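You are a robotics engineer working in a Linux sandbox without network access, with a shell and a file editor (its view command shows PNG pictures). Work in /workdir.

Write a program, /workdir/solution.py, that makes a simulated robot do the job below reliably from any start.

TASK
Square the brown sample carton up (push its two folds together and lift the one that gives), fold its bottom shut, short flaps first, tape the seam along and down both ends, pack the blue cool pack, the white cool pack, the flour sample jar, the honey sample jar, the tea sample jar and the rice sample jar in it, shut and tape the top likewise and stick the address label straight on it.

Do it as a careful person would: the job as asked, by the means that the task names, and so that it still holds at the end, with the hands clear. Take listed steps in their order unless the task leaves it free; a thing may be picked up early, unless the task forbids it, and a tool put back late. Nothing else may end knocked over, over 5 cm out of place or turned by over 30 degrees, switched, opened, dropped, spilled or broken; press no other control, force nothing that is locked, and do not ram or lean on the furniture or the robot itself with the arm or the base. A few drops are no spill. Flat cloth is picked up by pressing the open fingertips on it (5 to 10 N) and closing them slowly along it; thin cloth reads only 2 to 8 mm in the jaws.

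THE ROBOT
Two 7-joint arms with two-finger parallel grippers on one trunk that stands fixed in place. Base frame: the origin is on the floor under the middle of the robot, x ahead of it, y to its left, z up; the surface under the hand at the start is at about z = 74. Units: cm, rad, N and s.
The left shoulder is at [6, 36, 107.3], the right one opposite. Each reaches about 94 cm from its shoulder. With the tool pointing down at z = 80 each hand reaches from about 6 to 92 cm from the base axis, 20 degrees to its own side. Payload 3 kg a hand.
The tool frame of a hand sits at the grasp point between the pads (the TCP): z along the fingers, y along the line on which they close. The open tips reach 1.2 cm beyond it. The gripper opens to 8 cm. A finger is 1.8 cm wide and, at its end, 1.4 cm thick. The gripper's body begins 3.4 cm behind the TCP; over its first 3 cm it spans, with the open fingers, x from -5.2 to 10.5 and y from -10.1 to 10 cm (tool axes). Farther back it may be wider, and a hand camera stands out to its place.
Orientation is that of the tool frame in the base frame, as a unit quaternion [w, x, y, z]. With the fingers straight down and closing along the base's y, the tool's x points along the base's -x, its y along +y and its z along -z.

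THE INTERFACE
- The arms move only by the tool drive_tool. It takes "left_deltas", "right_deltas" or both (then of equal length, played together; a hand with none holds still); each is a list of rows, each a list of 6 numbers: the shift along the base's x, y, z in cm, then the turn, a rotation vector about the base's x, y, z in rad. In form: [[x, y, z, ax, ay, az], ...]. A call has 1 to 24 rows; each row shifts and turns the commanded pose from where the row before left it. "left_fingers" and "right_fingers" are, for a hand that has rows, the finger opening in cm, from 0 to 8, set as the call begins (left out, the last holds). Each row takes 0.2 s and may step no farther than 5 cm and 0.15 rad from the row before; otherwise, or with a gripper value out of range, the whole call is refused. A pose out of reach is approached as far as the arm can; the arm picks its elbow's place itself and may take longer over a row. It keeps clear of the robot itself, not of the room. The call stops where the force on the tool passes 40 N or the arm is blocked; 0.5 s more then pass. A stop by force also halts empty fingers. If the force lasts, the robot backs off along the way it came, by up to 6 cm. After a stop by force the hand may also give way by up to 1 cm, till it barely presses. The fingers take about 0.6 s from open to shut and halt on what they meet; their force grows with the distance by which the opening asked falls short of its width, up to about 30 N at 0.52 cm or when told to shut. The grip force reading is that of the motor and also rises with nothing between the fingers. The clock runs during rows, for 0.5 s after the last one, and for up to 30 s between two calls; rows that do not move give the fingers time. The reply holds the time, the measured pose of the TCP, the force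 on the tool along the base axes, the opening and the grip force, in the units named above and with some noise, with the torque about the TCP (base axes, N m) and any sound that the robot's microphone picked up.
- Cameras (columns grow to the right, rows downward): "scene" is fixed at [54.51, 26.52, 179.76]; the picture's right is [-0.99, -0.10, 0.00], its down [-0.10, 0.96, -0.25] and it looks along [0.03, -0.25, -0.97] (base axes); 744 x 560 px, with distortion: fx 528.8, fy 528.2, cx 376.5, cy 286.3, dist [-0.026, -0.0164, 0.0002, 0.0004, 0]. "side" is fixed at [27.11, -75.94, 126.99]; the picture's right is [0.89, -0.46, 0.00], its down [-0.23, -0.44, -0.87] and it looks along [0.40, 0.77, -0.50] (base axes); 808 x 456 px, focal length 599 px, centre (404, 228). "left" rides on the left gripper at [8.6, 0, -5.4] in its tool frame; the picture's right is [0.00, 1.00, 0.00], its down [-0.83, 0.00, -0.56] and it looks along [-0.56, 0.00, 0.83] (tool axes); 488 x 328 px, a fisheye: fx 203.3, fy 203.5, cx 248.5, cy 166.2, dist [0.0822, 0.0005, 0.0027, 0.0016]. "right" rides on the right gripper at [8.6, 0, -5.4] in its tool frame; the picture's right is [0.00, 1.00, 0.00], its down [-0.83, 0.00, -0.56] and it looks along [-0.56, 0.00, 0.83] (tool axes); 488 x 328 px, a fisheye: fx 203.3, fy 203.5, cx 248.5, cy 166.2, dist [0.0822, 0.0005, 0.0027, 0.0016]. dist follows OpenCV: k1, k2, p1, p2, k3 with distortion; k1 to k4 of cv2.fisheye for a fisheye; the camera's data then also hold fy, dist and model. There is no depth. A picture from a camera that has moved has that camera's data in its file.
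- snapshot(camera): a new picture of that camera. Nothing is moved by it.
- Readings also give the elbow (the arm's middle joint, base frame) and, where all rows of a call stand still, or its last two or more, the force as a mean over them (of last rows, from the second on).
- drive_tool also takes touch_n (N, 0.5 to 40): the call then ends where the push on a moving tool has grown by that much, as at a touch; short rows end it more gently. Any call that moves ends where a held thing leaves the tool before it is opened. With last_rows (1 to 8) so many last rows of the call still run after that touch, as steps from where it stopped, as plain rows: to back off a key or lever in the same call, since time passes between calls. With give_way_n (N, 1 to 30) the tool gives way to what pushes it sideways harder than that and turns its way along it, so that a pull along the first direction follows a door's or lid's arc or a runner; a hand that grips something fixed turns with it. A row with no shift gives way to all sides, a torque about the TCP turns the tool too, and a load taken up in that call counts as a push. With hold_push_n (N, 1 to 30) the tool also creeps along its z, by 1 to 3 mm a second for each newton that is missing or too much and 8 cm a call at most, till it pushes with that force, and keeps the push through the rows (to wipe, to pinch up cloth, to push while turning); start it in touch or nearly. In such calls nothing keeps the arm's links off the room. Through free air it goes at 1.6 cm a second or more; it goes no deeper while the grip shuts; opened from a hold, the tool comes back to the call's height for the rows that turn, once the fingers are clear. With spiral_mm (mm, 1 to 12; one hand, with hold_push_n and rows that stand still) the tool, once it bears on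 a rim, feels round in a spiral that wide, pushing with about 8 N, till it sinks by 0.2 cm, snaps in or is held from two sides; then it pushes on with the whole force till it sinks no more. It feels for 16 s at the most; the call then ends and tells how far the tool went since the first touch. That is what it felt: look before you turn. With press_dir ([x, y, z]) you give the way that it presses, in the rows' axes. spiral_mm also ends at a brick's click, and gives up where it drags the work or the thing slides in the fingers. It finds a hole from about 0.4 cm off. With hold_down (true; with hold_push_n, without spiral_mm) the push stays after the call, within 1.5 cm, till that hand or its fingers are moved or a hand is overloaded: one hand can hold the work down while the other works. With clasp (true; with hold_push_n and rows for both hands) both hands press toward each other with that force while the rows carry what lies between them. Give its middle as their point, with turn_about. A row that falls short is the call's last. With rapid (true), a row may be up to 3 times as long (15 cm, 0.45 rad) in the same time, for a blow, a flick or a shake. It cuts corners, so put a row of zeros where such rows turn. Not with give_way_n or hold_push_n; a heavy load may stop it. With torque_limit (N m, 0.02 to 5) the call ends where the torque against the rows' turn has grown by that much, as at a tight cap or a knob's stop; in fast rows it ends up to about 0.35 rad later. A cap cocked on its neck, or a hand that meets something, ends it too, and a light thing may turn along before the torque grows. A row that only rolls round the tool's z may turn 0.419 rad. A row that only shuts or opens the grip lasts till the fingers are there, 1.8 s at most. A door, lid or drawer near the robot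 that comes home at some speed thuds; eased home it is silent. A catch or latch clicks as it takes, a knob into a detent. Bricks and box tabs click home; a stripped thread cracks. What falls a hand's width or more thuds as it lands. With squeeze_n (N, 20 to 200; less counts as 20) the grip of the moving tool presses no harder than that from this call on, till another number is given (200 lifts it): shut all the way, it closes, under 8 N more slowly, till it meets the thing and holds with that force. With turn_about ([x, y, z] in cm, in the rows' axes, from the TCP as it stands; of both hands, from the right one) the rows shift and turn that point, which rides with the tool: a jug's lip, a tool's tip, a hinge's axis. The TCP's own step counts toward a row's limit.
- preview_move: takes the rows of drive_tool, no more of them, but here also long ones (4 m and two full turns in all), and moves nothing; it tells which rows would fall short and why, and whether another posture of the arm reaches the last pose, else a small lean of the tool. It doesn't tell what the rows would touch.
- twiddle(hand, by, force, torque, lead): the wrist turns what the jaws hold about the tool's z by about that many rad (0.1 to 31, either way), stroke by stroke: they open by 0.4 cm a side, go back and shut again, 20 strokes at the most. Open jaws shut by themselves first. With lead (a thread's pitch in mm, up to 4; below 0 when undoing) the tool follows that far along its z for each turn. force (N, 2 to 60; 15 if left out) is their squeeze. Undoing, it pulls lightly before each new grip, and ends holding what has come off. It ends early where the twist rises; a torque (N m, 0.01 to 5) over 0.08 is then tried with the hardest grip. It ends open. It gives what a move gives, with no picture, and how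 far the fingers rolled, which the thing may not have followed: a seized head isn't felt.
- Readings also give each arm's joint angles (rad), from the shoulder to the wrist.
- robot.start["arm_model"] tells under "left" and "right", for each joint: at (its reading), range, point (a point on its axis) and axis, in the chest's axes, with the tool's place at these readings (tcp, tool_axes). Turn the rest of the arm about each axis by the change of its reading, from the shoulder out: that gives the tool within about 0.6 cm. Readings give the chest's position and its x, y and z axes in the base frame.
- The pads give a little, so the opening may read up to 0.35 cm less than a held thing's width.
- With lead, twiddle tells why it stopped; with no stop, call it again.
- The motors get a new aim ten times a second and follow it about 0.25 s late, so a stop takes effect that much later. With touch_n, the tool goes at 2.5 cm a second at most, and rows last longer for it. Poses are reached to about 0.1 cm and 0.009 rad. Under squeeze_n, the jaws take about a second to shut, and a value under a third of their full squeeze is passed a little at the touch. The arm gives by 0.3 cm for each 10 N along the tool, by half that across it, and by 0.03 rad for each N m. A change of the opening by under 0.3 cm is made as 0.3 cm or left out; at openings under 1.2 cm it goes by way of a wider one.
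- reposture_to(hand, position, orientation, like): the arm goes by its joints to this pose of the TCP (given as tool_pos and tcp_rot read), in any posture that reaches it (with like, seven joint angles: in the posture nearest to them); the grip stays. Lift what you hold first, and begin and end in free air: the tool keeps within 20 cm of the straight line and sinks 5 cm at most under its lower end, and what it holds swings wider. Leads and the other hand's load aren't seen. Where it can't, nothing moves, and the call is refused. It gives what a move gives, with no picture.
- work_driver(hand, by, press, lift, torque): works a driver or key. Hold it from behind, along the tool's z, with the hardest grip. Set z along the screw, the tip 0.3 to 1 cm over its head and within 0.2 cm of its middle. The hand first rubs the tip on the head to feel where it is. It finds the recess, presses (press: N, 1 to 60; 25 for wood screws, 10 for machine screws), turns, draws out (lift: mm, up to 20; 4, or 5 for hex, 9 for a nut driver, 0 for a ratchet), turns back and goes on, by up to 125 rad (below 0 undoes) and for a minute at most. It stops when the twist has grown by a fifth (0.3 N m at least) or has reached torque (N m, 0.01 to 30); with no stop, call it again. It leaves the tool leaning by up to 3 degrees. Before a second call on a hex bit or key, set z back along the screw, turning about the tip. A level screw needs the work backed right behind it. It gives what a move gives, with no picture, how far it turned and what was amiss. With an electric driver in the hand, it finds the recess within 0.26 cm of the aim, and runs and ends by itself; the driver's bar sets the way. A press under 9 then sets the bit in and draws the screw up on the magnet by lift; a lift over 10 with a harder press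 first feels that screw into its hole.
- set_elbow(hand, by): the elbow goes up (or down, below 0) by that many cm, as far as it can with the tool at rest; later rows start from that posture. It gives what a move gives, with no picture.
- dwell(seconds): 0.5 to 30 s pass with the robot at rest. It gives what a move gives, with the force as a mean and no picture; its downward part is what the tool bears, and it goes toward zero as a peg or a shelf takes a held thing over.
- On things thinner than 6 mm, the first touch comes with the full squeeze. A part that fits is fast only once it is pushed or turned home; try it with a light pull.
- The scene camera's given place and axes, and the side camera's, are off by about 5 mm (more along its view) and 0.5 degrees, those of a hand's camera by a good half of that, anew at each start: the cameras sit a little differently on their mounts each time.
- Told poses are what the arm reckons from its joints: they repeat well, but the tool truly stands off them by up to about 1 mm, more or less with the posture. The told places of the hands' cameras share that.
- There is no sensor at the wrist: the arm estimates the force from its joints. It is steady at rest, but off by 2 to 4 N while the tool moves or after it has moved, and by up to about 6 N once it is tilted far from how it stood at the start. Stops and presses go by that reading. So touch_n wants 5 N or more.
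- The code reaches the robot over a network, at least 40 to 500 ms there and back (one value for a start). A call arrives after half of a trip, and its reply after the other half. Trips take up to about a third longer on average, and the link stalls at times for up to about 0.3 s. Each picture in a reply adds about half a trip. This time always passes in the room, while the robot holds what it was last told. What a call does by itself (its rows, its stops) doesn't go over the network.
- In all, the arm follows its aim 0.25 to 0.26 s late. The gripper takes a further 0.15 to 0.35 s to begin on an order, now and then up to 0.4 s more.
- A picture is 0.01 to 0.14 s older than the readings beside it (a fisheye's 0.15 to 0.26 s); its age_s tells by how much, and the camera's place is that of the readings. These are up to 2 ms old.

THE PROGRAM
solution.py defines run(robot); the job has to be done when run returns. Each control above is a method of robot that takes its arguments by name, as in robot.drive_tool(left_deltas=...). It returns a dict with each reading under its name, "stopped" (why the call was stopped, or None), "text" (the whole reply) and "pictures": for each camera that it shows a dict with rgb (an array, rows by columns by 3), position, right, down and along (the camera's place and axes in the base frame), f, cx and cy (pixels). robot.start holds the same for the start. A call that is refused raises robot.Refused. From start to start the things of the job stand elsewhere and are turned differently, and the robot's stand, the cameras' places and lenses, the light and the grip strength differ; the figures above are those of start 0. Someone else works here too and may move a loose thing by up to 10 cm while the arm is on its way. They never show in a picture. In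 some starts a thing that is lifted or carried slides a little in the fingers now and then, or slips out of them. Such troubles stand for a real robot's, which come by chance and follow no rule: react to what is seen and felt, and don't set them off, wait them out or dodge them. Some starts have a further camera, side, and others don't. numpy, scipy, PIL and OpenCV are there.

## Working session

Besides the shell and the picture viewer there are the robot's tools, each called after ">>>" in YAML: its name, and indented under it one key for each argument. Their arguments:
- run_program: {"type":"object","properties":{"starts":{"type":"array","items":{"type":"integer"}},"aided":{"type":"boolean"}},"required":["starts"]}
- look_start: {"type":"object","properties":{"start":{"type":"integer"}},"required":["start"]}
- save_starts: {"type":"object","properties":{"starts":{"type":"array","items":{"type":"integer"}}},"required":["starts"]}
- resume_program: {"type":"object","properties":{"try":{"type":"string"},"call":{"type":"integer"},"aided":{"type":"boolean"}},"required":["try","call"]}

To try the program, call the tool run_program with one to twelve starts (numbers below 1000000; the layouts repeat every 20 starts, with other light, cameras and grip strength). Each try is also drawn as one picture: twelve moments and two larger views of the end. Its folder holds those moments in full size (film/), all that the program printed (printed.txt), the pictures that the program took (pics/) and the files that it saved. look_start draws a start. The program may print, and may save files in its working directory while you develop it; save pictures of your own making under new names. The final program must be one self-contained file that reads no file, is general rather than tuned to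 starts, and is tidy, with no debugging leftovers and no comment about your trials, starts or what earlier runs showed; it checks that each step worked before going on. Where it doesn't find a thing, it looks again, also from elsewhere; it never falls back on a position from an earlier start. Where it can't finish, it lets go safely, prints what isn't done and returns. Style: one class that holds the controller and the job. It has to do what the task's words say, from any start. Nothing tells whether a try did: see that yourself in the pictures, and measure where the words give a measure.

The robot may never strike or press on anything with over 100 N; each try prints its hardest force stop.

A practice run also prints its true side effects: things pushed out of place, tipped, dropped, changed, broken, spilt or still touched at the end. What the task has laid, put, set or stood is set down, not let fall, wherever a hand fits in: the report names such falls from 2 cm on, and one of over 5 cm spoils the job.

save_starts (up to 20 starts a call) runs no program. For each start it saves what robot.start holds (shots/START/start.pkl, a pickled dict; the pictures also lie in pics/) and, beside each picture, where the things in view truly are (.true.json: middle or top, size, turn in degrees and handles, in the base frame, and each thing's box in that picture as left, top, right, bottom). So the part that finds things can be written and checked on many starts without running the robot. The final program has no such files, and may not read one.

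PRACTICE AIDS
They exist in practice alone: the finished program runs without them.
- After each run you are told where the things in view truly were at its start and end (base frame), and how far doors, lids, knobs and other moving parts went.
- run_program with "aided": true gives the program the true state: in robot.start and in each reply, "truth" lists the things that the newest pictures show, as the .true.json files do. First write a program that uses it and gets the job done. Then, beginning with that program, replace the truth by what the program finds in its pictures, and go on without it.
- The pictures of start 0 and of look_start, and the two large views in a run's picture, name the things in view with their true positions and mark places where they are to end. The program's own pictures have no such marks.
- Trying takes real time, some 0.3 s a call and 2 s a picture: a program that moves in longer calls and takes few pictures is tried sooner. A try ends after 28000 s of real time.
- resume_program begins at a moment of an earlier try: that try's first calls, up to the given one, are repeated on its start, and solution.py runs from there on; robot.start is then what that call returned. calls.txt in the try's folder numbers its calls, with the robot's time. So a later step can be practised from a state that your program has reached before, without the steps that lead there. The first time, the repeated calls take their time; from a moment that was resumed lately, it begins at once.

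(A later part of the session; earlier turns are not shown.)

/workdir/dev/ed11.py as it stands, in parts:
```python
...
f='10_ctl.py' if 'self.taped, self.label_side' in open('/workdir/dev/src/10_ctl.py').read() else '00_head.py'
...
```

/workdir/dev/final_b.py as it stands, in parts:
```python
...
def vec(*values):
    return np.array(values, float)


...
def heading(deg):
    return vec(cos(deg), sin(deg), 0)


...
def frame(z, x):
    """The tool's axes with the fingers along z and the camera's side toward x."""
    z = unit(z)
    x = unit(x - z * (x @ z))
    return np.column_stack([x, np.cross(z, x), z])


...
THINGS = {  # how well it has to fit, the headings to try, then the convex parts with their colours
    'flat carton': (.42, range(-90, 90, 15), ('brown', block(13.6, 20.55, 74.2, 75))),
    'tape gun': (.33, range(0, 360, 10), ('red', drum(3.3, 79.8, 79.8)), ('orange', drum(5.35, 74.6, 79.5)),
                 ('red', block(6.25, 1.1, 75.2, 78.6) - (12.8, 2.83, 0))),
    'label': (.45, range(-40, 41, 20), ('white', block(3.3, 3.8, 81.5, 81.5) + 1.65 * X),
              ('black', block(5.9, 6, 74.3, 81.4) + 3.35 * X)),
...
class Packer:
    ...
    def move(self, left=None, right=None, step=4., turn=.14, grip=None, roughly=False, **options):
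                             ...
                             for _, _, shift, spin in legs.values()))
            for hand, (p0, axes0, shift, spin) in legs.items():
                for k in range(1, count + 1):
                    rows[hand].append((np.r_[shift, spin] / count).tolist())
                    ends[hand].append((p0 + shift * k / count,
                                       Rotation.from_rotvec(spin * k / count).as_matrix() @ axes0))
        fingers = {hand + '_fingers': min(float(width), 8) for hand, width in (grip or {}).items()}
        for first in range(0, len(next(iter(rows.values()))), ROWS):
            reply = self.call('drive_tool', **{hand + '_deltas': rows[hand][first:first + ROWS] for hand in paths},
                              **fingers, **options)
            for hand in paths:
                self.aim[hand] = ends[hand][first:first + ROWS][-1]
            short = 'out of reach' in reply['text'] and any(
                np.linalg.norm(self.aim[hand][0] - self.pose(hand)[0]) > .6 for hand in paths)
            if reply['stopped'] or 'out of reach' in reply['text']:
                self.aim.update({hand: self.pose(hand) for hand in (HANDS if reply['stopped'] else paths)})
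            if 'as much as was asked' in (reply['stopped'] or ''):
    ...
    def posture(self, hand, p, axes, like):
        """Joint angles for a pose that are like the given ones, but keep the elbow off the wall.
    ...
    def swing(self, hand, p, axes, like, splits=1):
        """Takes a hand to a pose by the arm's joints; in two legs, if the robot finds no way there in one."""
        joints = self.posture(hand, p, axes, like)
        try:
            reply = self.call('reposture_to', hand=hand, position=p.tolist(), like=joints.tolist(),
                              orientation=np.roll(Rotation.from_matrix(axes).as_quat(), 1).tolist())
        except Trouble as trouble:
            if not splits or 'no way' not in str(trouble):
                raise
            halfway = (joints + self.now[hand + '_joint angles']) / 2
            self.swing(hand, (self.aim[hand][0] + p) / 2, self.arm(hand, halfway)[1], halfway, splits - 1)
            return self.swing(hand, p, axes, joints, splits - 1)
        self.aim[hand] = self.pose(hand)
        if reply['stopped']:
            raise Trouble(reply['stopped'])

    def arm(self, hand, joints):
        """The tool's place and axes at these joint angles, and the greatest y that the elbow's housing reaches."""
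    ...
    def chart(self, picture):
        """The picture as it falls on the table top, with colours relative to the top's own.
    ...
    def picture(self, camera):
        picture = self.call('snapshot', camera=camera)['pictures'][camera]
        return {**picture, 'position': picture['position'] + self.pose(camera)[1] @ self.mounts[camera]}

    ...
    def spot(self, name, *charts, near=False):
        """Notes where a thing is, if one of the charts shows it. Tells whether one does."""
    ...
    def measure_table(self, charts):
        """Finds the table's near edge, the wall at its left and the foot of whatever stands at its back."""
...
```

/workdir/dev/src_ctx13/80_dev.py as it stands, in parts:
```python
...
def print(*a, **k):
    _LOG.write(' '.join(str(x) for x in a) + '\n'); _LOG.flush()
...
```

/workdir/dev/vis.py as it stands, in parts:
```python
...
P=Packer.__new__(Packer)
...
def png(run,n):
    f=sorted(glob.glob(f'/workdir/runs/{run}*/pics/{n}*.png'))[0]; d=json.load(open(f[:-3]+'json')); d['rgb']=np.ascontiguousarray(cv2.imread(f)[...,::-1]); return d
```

View /workdir/v/a.png

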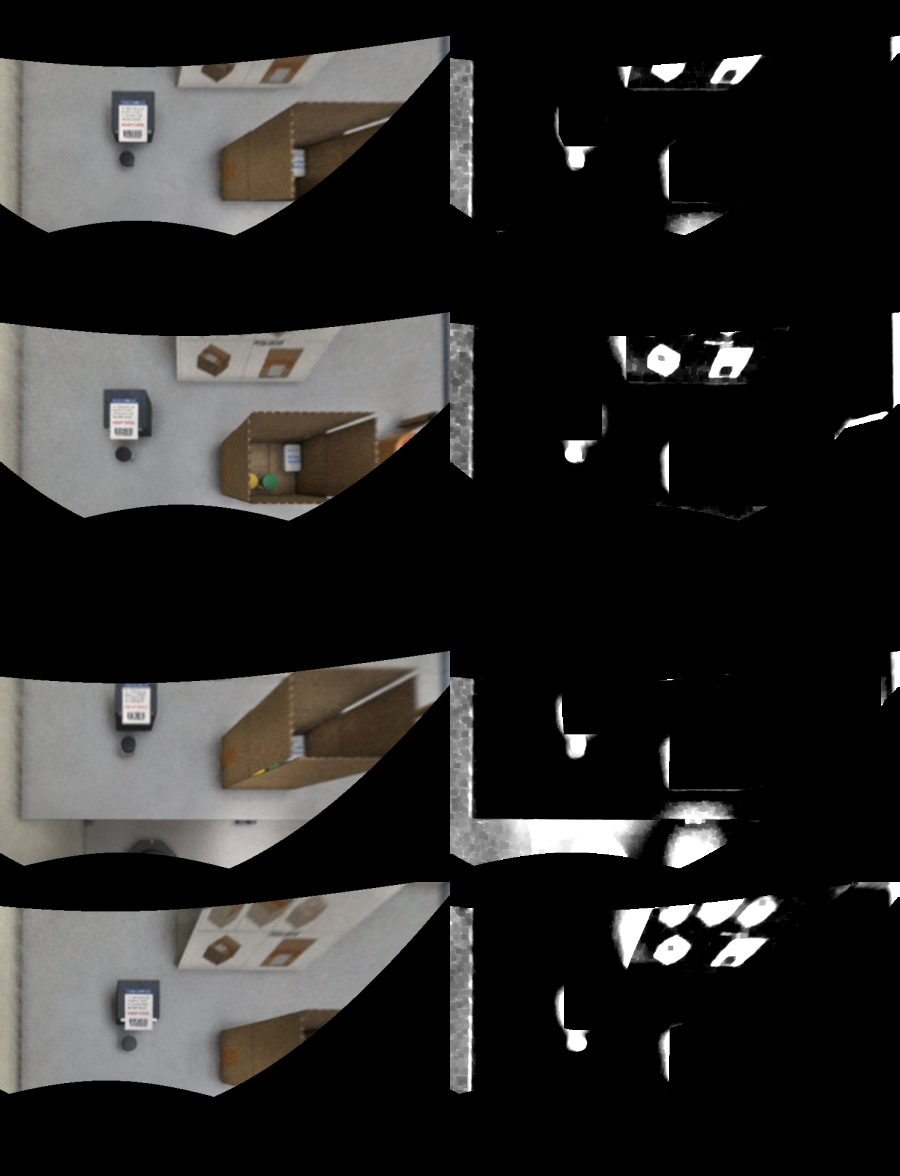

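View /workdir/runs/076_start175/film.png

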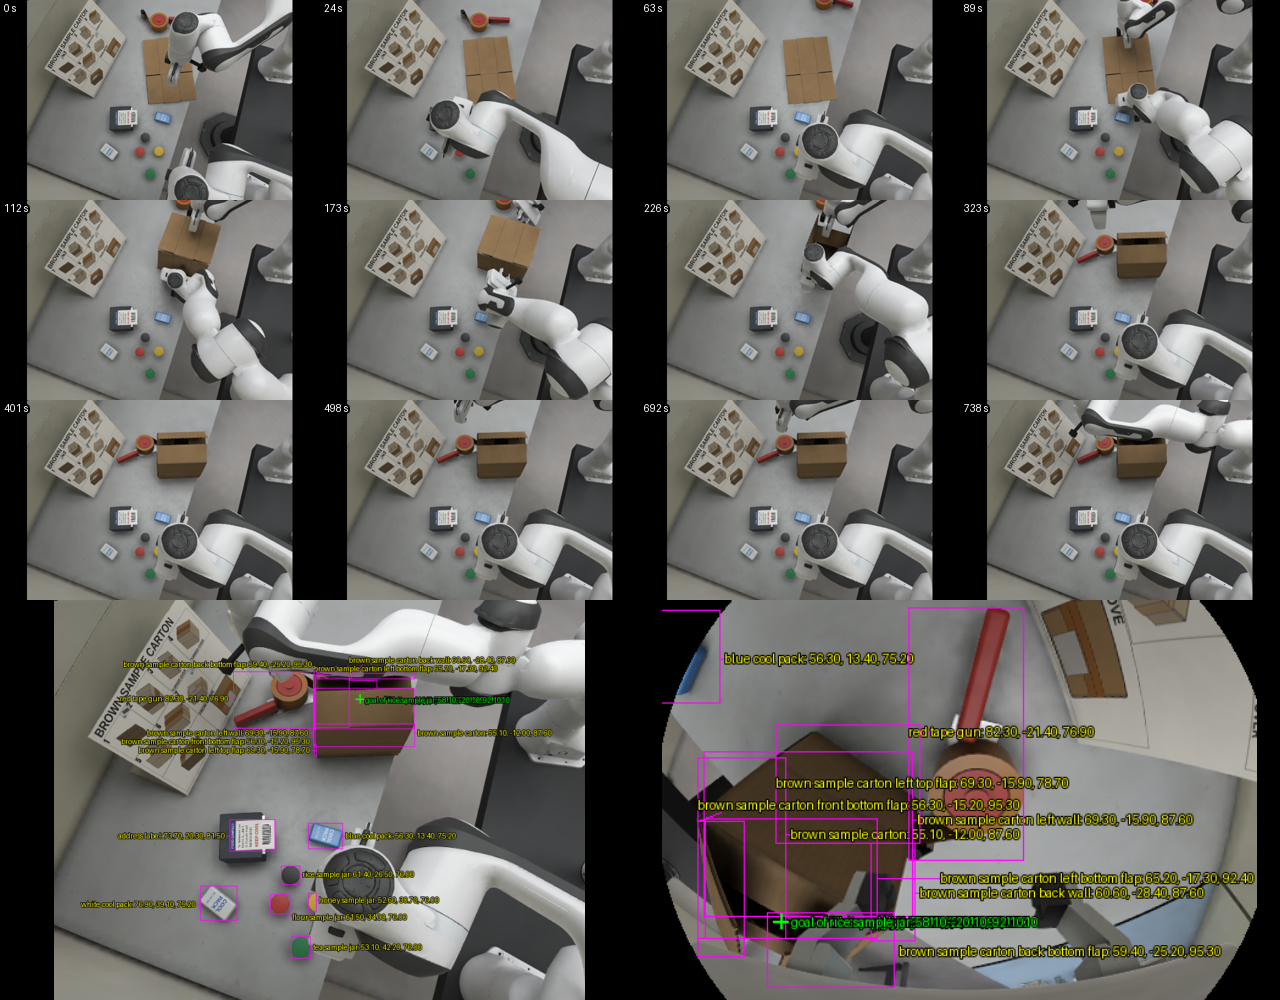

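```bash
cd /workdir/dev; grep -n 'def ' src/30_work.py; sed -n '/def gun_pose/,$p' src/30_work.py | head -5; sed -n '/taping/,$p' src/30_work.py
```

```text
4:    def stop_at(p, left, lean=6):
10:    def lifter(p, left):
16:    def corner(angle, left):
20:    def clear_fold(self):
37:    def square_up(self):
43:        def squeeze():
46:        def hands(lean=6):
87:    def set_creases(self):
89:        def edge(pose):
92:        def arc(start, end):
118:    def roll_over(self, axis, half, centre, size, grasp, roll, to, yaw=0.):
123:        def hands(point, gap, angle, swivel=0.):
130:        def squeeze():
156:    def stand_up(self):
163:    def turn_upright(self):
175:    def swivel(self, to, yaw):
177:        def holding(height):
198:    def on_flap(self, hinge, outward, angle, radius, lean, camera, width=8.):
205:    def fold_short_flaps(self, depth):
207:        def hands(angle, off=0., up=0.):
224:    def on_long_flap(self, side, along, angle, off=0., up=0., radius=5., lean=40.):
228:    def fold_long_flaps(self):
230:        def hands(angle, off=0., up=0.):
238:    def trap_short_flaps(self):
246:        def holder(across, height):
249:        def pincher(angle, off=0., up=0.):
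266:    def fold_top_flaps(self):
268:        def near(angle, off=0., up=0.):
271:        def far(angle, off=0., up=0.):
284:    def shut_bottom(self):
289:    def shut_top(self):
295:    def hold_seam(self):
299:        def holder(height):
313:    def on_handle(place):
317:    def handle_line(self):
341:    def gauge_gun(self, slack=2.5):
355:    def with_gun(self, p, axes):
359:    def take_gun(self):
378:    def lay_gun(self, place):
391:    def gun_at(self, along, height, pitch):
398:    def gun_beside(self, roll):
403:    def roll_on(self, along, height, pitch, way, reach, rest):
417:    def hover(self, *spots):
422:    def check_hold(self, stretch):
429:    def tape_seam(self):
447:    def tape_far_end(self):
458:    def tape_top(self):
473:    def tape_near_end(self):
491:    def hold_side(self):
495:        def holder(along, across, height):
504:    def bare_stretches(self, pictures):
520:    def tape(self, gun_place):
    # ------------------------------------------------------------------ taping

    @staticmethod
    def on_handle(place):
        """The pose in which the tape gun is held where it lies."""
        return placed(vec(-7.4, -2.83, 76.9), place), frame(-Z, -heading(place[2]))

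    def handle_line(self):
        """The way that the held gun's handle runs and where it passes the pads, in the tool's axes, if it shows.

        The camera sees it from close by, so its width in the picture tells how far off it is.
        """
        picture = self.picture('right')
        p, axes = self.pose('right')
        eye = (np.asarray(picture['position']) - p) @ axes
        grid = np.dstack(np.broadcast_arrays(np.arange(2, 8.3, .25)[:, None], np.arange(-4, 4, .01), -1.7))
        rgb = self.colours(picture, grid @ axes.T + p)
        points = []
        for row, redness in zip(grid, ndimage.gaussian_filter1d(rgb @ (1, -2, 1) / rgb.sum(axis=2), 2)):
            middle = np.median(redness[360:440])
            runs = ndimage.label(redness > middle / 2)[0]
            if middle > .1 and runs[400]:
                ends = row[runs == runs[400]][[0, -1]]
                points.append(eye + (ends.mean(axis=0) - eye) * 2.2 / (ends[1, 1] - ends[0, 1] + 1e-6))
        if len(points) < 15:
            return None
        points = np.array(points)
        slopes = [stats.theilslopes(points[:, k], points[:, 0])[0] for k in (1, 2)]
        way = vec(1, *slopes)
        return unit(way), np.median(points - points[:, :1] * way, axis=0)

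    def gauge_gun(self, slack=2.5):
        """Notes how the gun has turned and sunk in the fingers since it was taken. Tells whether it is fit for use."""
        line = self.handle_line()
        if line is None:
            return False
        turn, sunk = Rotation.align_vectors(line[:1], self.gun_taken[:1])[0], (line[1] - self.gun_taken[1])[2]
        self.note('gauge', np.degrees(turn.as_rotvec()), sunk)
        if abs(sunk) > 1.2:
            return False
        change = turn * Rotation.from_matrix(self.gun_turn.T)
        if np.degrees(change.magnitude()) > slack or abs(sunk - self.gun_sunk) > .5:
            self.gun_turn, self.gun_sunk = turn.as_matrix(), sunk
        return np.degrees(turn.magnitude()) < 10.5

    def with_gun(self, p, axes):
        """The pose that puts the gun where a hand that held it true would put it from this pose."""
        return p - self.gun_sunk * axes[:, 2], axes @ self.gun_turn.T

    def take_gun(self):
        """Lifts the tape gun from where it lies; if that is close to the carton, it is slid away first."""
        place = self.find('tape gun', 'right', 100)
        hand = self.underside(*self.on_handle(place), 6)
        if self.middle is not None and self.room(hand, [self.carton_body(0)]) < 1.5:
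            self.carry('right', place * (1, 1, 0), self.yaw + 270)
            self.drag('right', vec(*place[:2], 79.8), -12 * self.across, 1.5)
            place = self.find('tape gun', 'right', 100)
        p, axes = self.on_handle(place)
        self.go('right', (p + 20 * Z, axes), (p + 5 * Z, axes), width=6)
        if self.go('right', (p, axes), step=.5, touch_n=12) or not 1.8 < self.grip('right', 0) < 2.5:
            self.grip('right', 6)
            raise Trouble('the tape gun is not in the fingers')
        self.held['right'] = 'tape gun', p + .1 * Z, axes
        self.gun_taken, self.gun_turn, self.gun_sunk, self.gun_reach = self.handle_line(), np.eye(3), 0, 17.86
        if self.gun_taken is None:
            raise Trouble('the tape gun is not seen in the fingers')
        self.shift('right', 2.9 * Z, step=1)

    def lay_gun(self, place):
        """Lays the tape gun on its side at a place; it is fetched first, if the hand is empty."""
        if 'right' not in self.held:
            self.take_gun()
        else:
            self.go('right', self.gun_beside(90), self.gun_beside(0), step=3, turn=.1)
        p, axes = self.on_handle(place)
        self.set_down('right', p + .1 * Z, axes)
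        self.places['tape gun'] = place
        x, y, turn = self.find('tape gun', 'right', 100) - place
        if np.hypot(x, y) > 2.5 or cos(turn) < cos(15):
            raise Trouble('the tape gun does not lie where it was put')

    def gun_at(self, along, height, pitch):
        """The pose that puts the gun's roller there on the seam's plane, with the handle raised by that angle."""
        nose = cos(pitch) * self.along - sin(pitch) * Z
        back = sin(pitch) * self.along + cos(pitch) * Z
        return self.with_gun(self.at(along, -.2, self.level + height) - self.gun_reach * nose + 3.08 * back,
                             frame(np.cross(back, nose), -nose))

    def gun_beside(self, roll):
        """The pose just over the table beside the carton in which the gun is rolled that far from lying to standing."""
        return self.with_gun(vec(self.middle[0] - 5, -53, 79.8 + .08 * roll),
                             rot(self.along, roll) @ frame(-Z, -self.along))

    def roll_on(self, along, height, pitch, way, reach, rest):
        """Rolls to a place and pushes on from there till more tape is heard to take hold. Tells how far it pushed.

        The gun gives in the fingers at little more than the push that the tape needs, and the push then fades.
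        """
        start, axes = self.gun_at(along, height, pitch)
        rips = self.heard.count('rip')
        for gone in np.arange(0, reach, .2):
            self.go('right', (start + gone * way, axes), (None, None), (None, None), step=.4, turn=.06)
            if self.heard.count('rip') > rips or (rest - self.force('right')) @ way > 8:
                break
        self.note('roll', height, round(gone, 1), self.heard.count('rip') - rips, round((rest - self.force('right')) @ way, 1))
        return gone

    def hover(self, *spots):
        """Takes the roller through places off the carton. Gives the force that is then read."""
        self.go('right', *[self.gun_at(*spot) for spot in spots], (None, None), (None, None), step=.6, turn=.06)
        return self.force('right')

    def check_hold(self, stretch):
        """The tape is heard as it takes hold, except where some lies already."""
        if 'rip' in self.heard:
            self.taped.add(stretch)
        if stretch not in self.taped:
            raise Trouble(f'the tape has not taken hold on the {stretch}')

    def tape_seam(self):
        """Rolls the tape up the far end, along the seam and down the near end, and cuts it there."""
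        self.retire('right')
        self.take_gun()
        self.go('right', self.gun_beside(0), self.gun_beside(90), step=2, turn=.1)
        self.hold_seam()
        p, axes = self.gun_at(6, 4, 86)
        self.go('right', (p - 18 * self.across, axes), self.gun_at(END + 4, 4, 86), step=3, turn=.1)
        if not self.gauge_gun(slack=1.3):
            raise Trouble('the tape gun has turned in the fingers')
        self.tape_far_end()
        self.gauge_gun()
        self.tape_top()
        self.gauge_gun()
        self.tape_near_end()
        self.shift('right', -18 * self.across + 6 * self.along)
        self.shift('left', 3 * Z, step=1.5)

    def tape_far_end(self):
        """Presses the tape's free end on the far wall and rolls up to the edge."""
        self.go('right', self.gun_at(END + 4, 4, 86), self.gun_at(END + 3.5, -4.5, 86), step=3, turn=.1)
        rest = self.hover((END + 2.4, -4.5, 86))
        self.heard = ''
        wall = along = END + 2.2 - self.roll_on(END + 2.2, -4.5, 86, -self.along, 2.3, rest)
        for height in (-2.7, -1):
            along -= self.roll_on(along - .1, height, 86, -self.along, .7, rest) + .1
        self.hover((along, -.4, 86), (wall - .2, .9, 86), (wall - .4, 1.8, 86))
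        self.check_hold('far end')

    def tape_top(self):
        """Rolls along the seam, with the handle sinking on the way."""
        rest = self.hover((END - .6, 1.7, 86))
        self.heard = ''
        top = 1.25 - self.roll_on(END - .6, 1.5, 86, -Z, 1.7, rest)
        self.go('right', self.gun_at(END - .6, top, 86), self.gun_at(END - 3, top, 88), self.gun_at(END - 7.6, top, 88),
                step=.6)
        self.check_hold('top')
        self.hold_side()
        self.gun_reach += top - .87
        self.go('right', *[self.gun_at(*spot) for spot in ((0, .75, 70), (-6, .55, 52), (-END + .2, .4, 40))],
                step=1, turn=.06)
        self.note('rips top', self.heard.count('rip'), round(top, 1))
        self.hover((-END - 1.5, .4, 40), (-END - 2.7, .3, 40))

    def tape_near_end(self):
        """Rolls down the near wall and tips the gun till its blade cuts.

        The lower the handle, the harder the roller can push; but near the robot the handle has to stay up.
        """
        pitch, along = np.interp(self.middle[0], [48.5, 55.5, 57], [38, 32, 25]), -END - 1.8
        rest = self.hover((-END - 2.7, -1, pitch), (-END - 2, -1, pitch))
        for height, handle, reach in ((-1, pitch, 2.1), (-2.8, pitch, .9), (-4.6, 40, .7)):
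            along += self.roll_on(along, height, handle, self.along, reach, rest)
        for pitch in range(44, 63, 3):
            self.heard = ''
            self.go('right', self.gun_at(along, -4.6, pitch), turn=.04)
            if 'snap' in self.heard:
                break
        else:
            raise Trouble('the tape was not cut')
        self.go('right', self.gun_at(-END - 4, -4.4, pitch), self.gun_at(-END - 4.4, 5, 70), step=1.5, turn=.08)

    def hold_side(self):
        """The tape now holds the flaps; the left hand makes way for the gun and holds the carton by its edge."""
        axes = leaning(self.across, 12, self.across)

        def holder(along, across, height):
            return self.at(along, across, self.level + height) - axes @ vec(.9, 0, 1.2), axes

        self.shift('left', 2 * Z, step=.7)
        self.go('left', (self.aim['left'][0] + 6 * self.across, None), holder(-7, 11, 2), holder(0, 8.3, 2),
                holder(0, 8.3, .5), (None, None), width=8, step=3)
        if not self.press('left', -Z, 15, 2.2):
            raise Trouble('the carton is not under the left hand')

    def bare_stretches(self, pictures):
        """The stretches of the seam that show no tape, which is redder than card, from before and from behind."""
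        along, across = np.meshgrid(np.arange(-1, 1, .2), np.arange(-7, 7, .2))
        bare = []
        for picture, end, name in zip(pictures, (-1, 1), ('near', 'far')):
            for run in (1.5, 4.5, 7.5, 10.5, END + 1.7, END + 3):
                points = (self.at(0, 0, self.level) + end * np.minimum(run + along, END)[..., None] * self.along
                          + across[..., None] * self.across - np.maximum(run + along - END, 0)[..., None] * Z)
                rgb = self.colours(picture, points)
                redness = (rgb[..., 0] - rgb[..., 1]) / rgb.sum(axis=2)
                ratio = np.median(redness[np.abs(across) < 1.2]) / np.median(redness[np.abs(across) > 4])
                self.note('strip', name, round(run, 1), round(ratio, 2))
                if not ratio > 1.13:
                    bare.append(f'the {name} ' + ('end' if run > END else 'half'))
        return sorted(set(bare))

    def tape(self, gun_place):
        """Tapes the shut face and lays the gun down; again, if the strip then shows a gap."""
        self.taped, self.shape = set(), (END, SIDE, self.level)
        for _ in range(3):
            self.attempt(self.tape_seam)
            self.attempt(self.lay_gun, gun_place)
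            bare = self.bare_stretches(self.attempt(self.check_carton))
            if not bare:
                return
        raise Stuck('no tape is seen on ' + ' and '.join(bare))
```

```bash
cd /workdir/runs; for d in 06[0-9]_* 07[0-9]_*; do [ -f $d/log.txt ] && awk -v d=$d '/^\[/{prev=last; last=$0} /Mishap: the tape gun has slipped/{print d, substr(last,1,60); w=1} /note spot tape gun/{if(w){print "      ->", substr($0,22,50); w=0}}' $d/log.txt; done | paste - - | cut -c1-170; grep -c 'tape gun has slipped' 07[26]_*/printed.txt | tr '\n' ' '
```

```text
061_start115 [538] 1153s tape2 L[55.5,-12.8,87.9] F[0,0,-2] w8.0 C[55.2,-	      ->  0.25 [ 83.  -65.5 337.1] None err [  0.8  -2.7 -2
061_start117 [195] 413s tape L[54.4,-12.9,96.3] F[-2,0,1] w8.0 C[54.2,-12	      ->  0.18 [ 49.4 -66.1  65.7] None err [  2.1  -0.2 -2
061_start119 [207] 370s tape L[54.4,-12.9,96.4] F[-1,-2,-1] w8.0 C[54.3,-	      ->  0.23 [ 54.  -70.7 362.8] None err [  0.9  -1.7 -2
065_start101 [140] 261s tape R[52.8,-66.0,79.6] F[2,2,-5] w2.2g24 C[54.4,	      ->  0.56 [ 59.1 -57.9   3.2] None err [ 0.1 -0.1 -1.8
065_start101 [174] 309s tape R[51.9,-61.2,79.6] F[1,2,-5] w2.2g24 C[54.2,	      ->  0.56 [ 56.2 -41.1 346.4] None err [ 0.1 -0.2 -0.6
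065_start105 [155] 290s tape R[49.3,-66.4,79.8] F[-1,0,1] w2.2g45 C[54.6,	      ->  0.6 [ 57.4 -47.3  12.2] None err [ 0.2 -0.4 -0.8]
065_start108 [137] 281s tape R[59.9,-66.1,79.6] F[0,0,-6] w2.2g28 C[54.7,	      ->  0.52 [ 60.7 -52.7   9.9] None err [ 0.5 -0.1 -0.1
065_start115 [17] 37s park R[71.6,-46.7,77.0] F[2,2,1] w2.2g44 C[59.0,-7.	      ->  0.58 [ 78.2 -42.4  13.6] None err [ 0.7  0.2 -0.4
065_start115 [492] 1071s tape2 L[50.7,-22.8,85.7] F[-2,3,16] w5.9 C[55.3,	      ->  0.59 [ 68.1 -63.6  -0.7] None err [ 0.7  0.  -0.7
068_start105 [567] 1102s tape2 R[49.4,-66.7,79.8] F[-2,0,-4] w2.2g45 C[55	      ->  0.57 [ 57.6 -59.6 355.6] None err [ 0.2 -0.4 -1.4
069_start134 [138] 268s tape R[51.2,-66.1,76.9] F[-2,0,3] w2.2g28 C[54.2,	069_start136 [140] 292s tape R[51.9,-66.0,79.8] F[1,0,-2] w2.2g22 C[54.0,
      ->  0.55 [ 58.3 -52.1   7.8] None err [ 0.1  0.1 -0.2	075_start155 [27] 52s park R[71.2,-46.6,79.8] F[0,1,-5] w2.2g20 C[59.0,-7
      ->  0.59 [ 75.2 -46.8  16.2] None err [0.2 0.4 0.2] 	075_start156 [147] 318s tape R[51.8,-66.2,79.8] F[1,-1,-7] w2.2g45 C[54.0
      ->  0.55 [ 58.5 -55.3   3.3] None err [-0.  -0.2 -0.7	075_start156 [539] 1164s tape2 R[51.6,-66.4,79.8] F[-1,-1,-4] w2.2g45 C[5
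      ->  0.56 [ 57.  -48.6  19.8] None err [ 0.1 -0.2 -0.2	075_start157 [148] 302s tape R[60.6,-66.2,79.8] F[-1,0,-2] w2.2g23 C[54.2
      ->  0.52 [ 66.6 -62.2   1.7] None err [-0.2 -0.1 -0.3	075_start166 [528] 1053s tape2 R[44.4,-66.3,79.8] F[0,0,-3] w2.2g30 C[46.
      ->  0.52 [ 46.8 -44.7 356.5] None err [ 0.2 -0.1 -0.5	
072_start140/printed.txt:0 072_start141/printed.txt:2 072_start142/printed.txt:0 072_start143/printed.txt:0 072_start144/printed.txt:0 072_start145/printed.txt:0 072_start146/printed.txt:0 072_start147/printed.txt:0 072_start148/printed.txt:0 072_start149/printed.txt:0 072_start150/printed.txt:0 072_start151/printed.txt:0 076_start172/printed.txt:1 076_start173/printed.txt:0 076_start174/printed.txt:0 076_start175/printed.txt:1 076_start176/printed.txt:0 076_start177/printed.txt:0 076_start178/printed.txt:0 076_start179/printed.txt:0 076_start180/printed.txt:0 076_start181/printed.txt:0 076_start182/printed.txt:0 076_start183/printed.txt:1 
```

View /workdir/runs/076_start179/film.png

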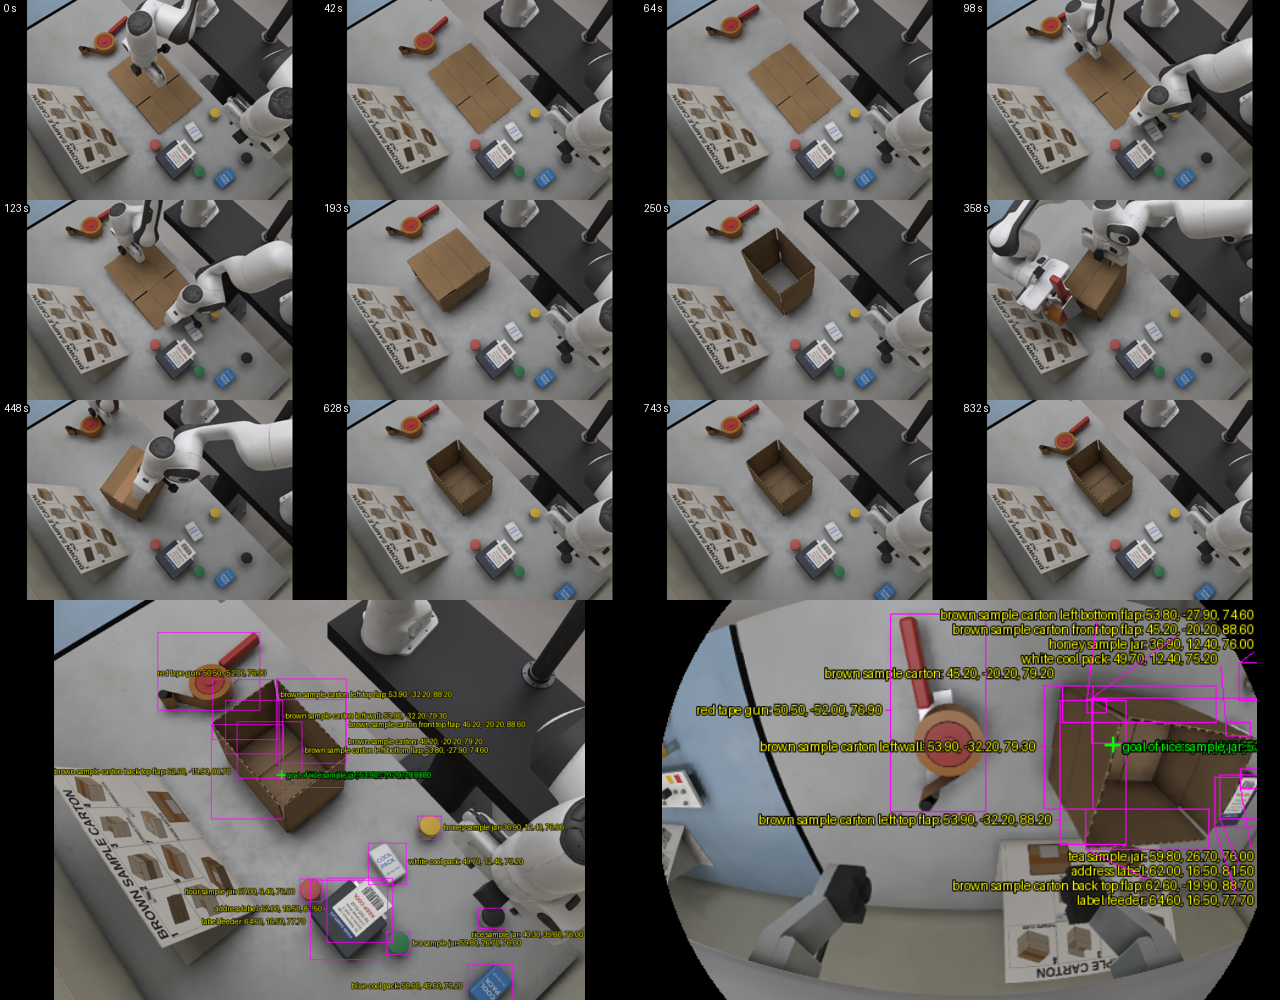

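```bash
cd /workdir/runs; for d in 06[0-9]_* 07[0-9]_*; do [ -f $d/log.txt ] && awk -v d=$d '/^\[/{last=$0} /Mishap: the .*(jar|pack) has slipped/{w=1; printf "%s %s ", d, substr(last,1,42)} /note (spot|inside)/{if(w){print " ->", substr($0,9,62); w=0}}' $d/log.txt; done | sed 's/sample //; s/cool //' | cut -c1-140; for d in 07[05]_*; do grep -h 'note table' $d/log.txt; done | awk '{printf "%.0f/%.1f/%.0f ", $3,$4,$5}'; echo; sed -n '300,345p' 076_start179/calls.txt | tr '\n' ';' | sed 's/ s / /g; s/drive_tool/d/g; s/reposture_to/r/g; s/snapshot/SNAP/g'
```

```text
061_start115 [249] 534s blue L[55.3,13.3,76.1] F[0,-2,-  -> inside 0.0
065_start105 [300] 554s blue L[42.7,27.7,76.0] F[-1,1,0  -> inside 0.0
068_start103 [249] 503s blue L[36.7,26.2,79.1] F[1,0,-1  -> inside 0.0
068_start103 [306] 617s white L[55.3,29.6,79.0] F[0,1,0  -> inside 0.0
075_start154 [298] 577s white L[54.0,6.2,87.0] F[-1,0,-  -> inside 0.0
075_start154 [342] 657s white L[55.0,-4.3,79.0] F[0,1,-  -> spot white pack 0.53 [56.3 -3.7 -1.1] 0 err [ 0.3 -0.1 -1
075_start155 [386] 742s flour L[54.8,6.3,87.0] F[0,1,0]  -> spot flour jar 0.82 [50.6  5.4  0. ] 0 err [-0.  -0.1  
075_start156 [299] 625s blue L[42.7,32.0,79.1] F[1,0,0]  -> spot blue pack 0.86 [ 38.9  40.5 -16.4] 0 err [-0.4 -0.  
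075_start157 [358] 721s flour L[54.0,6.2,87.0] F[1,0,-1  -> inside 0.0
075_start157 [459] 929s tea L[65.8,14.5,77.8] F[0,0,2]   -> spot tea jar 0.81 [65.9 13.1  0. ] 0 err [-0.1 -0.1  0.
075_start158 [275] 566s blue L[54.8,45.1,79.1] F[-1,-1,  -> spot blue pack 0.83 [55.2 18.4 10.7] 0 err [-0.  -0.   0.
075_start158 [349] 709s white L[69.7,45.3,79.1] F[1,-1,  -> spot white pack 0.71 [68.  38.8 19.5] 0 err [ 0.1  0.  -0
075_start166 [406] 784s tea L[29.0,12.3,80.8] F[0,1,-1]  -> spot tea jar 0.79 [28.7 10.8  0. ] 0 err [0. 0. 0.] 
45/56.2/80 30/53.6/78 35/61.2/84 40/55.8/88 30/61.2/82 30/60.2/84 45/58.6/95 35/60.6/84 40/56.0/87 36/64.2/84 30/55.8/78 20/54.0/66 
300 633.4 r;301 634.5 d;302 637.4 dwell;303 639.0 d;304 640.3 d;305 642.0 d;306 643.2 d;307 644.3 d;308 645.4 d;309 646.4 d;310 647.6 r;311 649.2 r;312 651.4 r;313 652.9 d;314 653.2 SNAP;315 658.6 r;316 660.1 d;317 660.5 SNAP;318 666.2 r;319 667.6 r;320 669.0 d;321 669.4 SNAP;322 671.5 r;323 672.6 d;324 675.5 dwell;325 677.1 d;326 678.4 d;327 680.0 d;328 681.3 d;329 682.4 d;330 683.4 d;331 684.5 d;332 685.7 r;333 687.4 r;334 689.4 r;335 690.8 d;336 691.2 SNAP;337 696.6 r;338 698.1 d;339 698.4 SNAP;340 704.1 r;341 705.7 r;342 707.2 d;343 707.5 SNAP;344 709.5 r;345 710.9 d;
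```

```bash
cd /workdir/dev; cat > tik.py <<'E'
from vis import *
st=pickle.load(open(sorted(glob.glob('/workdir/shots/*/start.pkl'))[0],'rb'))
P.arms,P.chest,P.wall=st['arm_model'],vec(*st['chest position']),53
for x,y in ((83.7,-17.4),(80,-30),(70,-40),(60,-50),(45,-50)):
    p=vec(x,y,76.9); inward=np.arctan2(36+y,x-6); out=[]
    for rel in (75,60,45,30,375,390,405,420):
        spin=rel+np.degrees(inward); axes=frame(-Z,heading(spin))
        q=P.posture('right',p,axes,np.array([inward,.2,0,2,0,1,inward-np.radians(spin-180)]))
        tcp,tool,_=P.arm('right',q); out.append(f"{rel}:{np.linalg.norm(tcp-p):.1f}/{np.degrees(Rotation.from_matrix(tool@axes.T).magnitude()):.0f}/q3={q[2]:.1f}")
    print(x,y,*out)
P.edge,P.back=22,112; P.middle=None; P.places={}; P.note=lambda *a:None
charts=[P.chart(png('076_start179',n)) for n in sorted(f.split('/')[-1][:-4] for f in glob.glob('/workdir/runs/076_start179/pics/0[01]*.png'))[4:8]]
P.fallen={}
for name in THINGS: print(name,P.spot(name,*charts),P.places.get(name))
P.measure_table(charts); print(P.edge,P.wall,P.back)
E
python3 tik.py; ls /workdir/runs/076_start179/pics | grep png | tr '\n' ' '
```

```text
83.7 -17.4 75:0.0/0/q3=-0.0 60:0.0/0/q3=-0.3 45:0.9/1/q3=-1.4 30:3.3/8/q3=-1.3 375:0.0/0/q3=-0.0 390:0.0/0/q3=0.3 405:0.9/1/q3=1.4 420:3.3/8/q3=1.3
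80 -30 75:0.0/0/q3=-0.0 60:0.0/0/q3=-0.1 45:0.0/0/q3=-0.7 30:1.3/4/q3=-1.4 375:0.0/0/q3=-0.0 390:0.0/0/q3=0.1 405:0.0/0/q3=0.7 420:1.3/4/q3=1.4
70 -40 75:0.0/0/q3=-0.0 60:0.0/0/q3=-0.1 45:0.0/0/q3=-0.5 30:0.0/0/q3=-0.9 375:0.0/0/q3=-0.0 390:0.0/0/q3=0.1 405:0.0/0/q3=0.5 420:0.0/0/q3=0.9
60 -50 75:0.0/0/q3=-0.0 60:0.0/0/q3=-0.1 45:0.0/0/q3=-0.4 30:0.0/0/q3=-0.7 375:0.0/0/q3=-0.0 390:0.0/0/q3=0.1 405:0.0/0/q3=0.4 420:0.0/0/q3=0.7
45 -50 75:0.0/0/q3=-0.0 60:0.0/0/q3=-0.0 45:0.0/0/q3=-0.2 30:0.0/0/q3=-0.5 375:0.0/0/q3=-0.0 390:0.0/0/q3=0.0 405:0.0/0/q3=0.2 420:0.0/0/q3=0.5
flat carton True [ 47.89 -17.     0.6 ]
tape gun True [ 53.45 -50.61   8.05]
label True [61.14 16.36  0.69]
blue cool pack True [ 52.6   35.64 177.14]
white cool pack True [48.75 13.7  82.5 ]
flour sample jar True [67.09  6.24 14.74]
honey sample jar True [35.91 12.6  26.68]
tea sample jar True [59.72 26.61 12.3 ]
rice sample jar True [40.06 35.51 19.66]
28.999999999999947 53.800000000001944 78.19999999999976
000_left.png 000_right.png 000_scene.png 000_side.png 006_left.png 007_right.png 010_left.png 011_right.png 017_left.png 022_left.png 028_right.png 034_right.png 045_right.png 050_right.png 067_right.png 132_right.png 135_right.png 152_right.png 155_right.png 181_right.png 186_right.png 200_right.png 213_right.png 231_right.png 259_right.png 265_right.png 269_right.png 301_right.png 304_right.png 309_left.png 312_left.png 320_left.png 337_right.png 340_right.png 345_left.png 360_right.png 363_right.png 368_left.png 383_right.png 386_right.png 391_left.png 406_right.png 409_right.png 414_left.png 429_right.png 432_right.png 437_left.png 450_right.png 454_right.png 464_right.png 
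```

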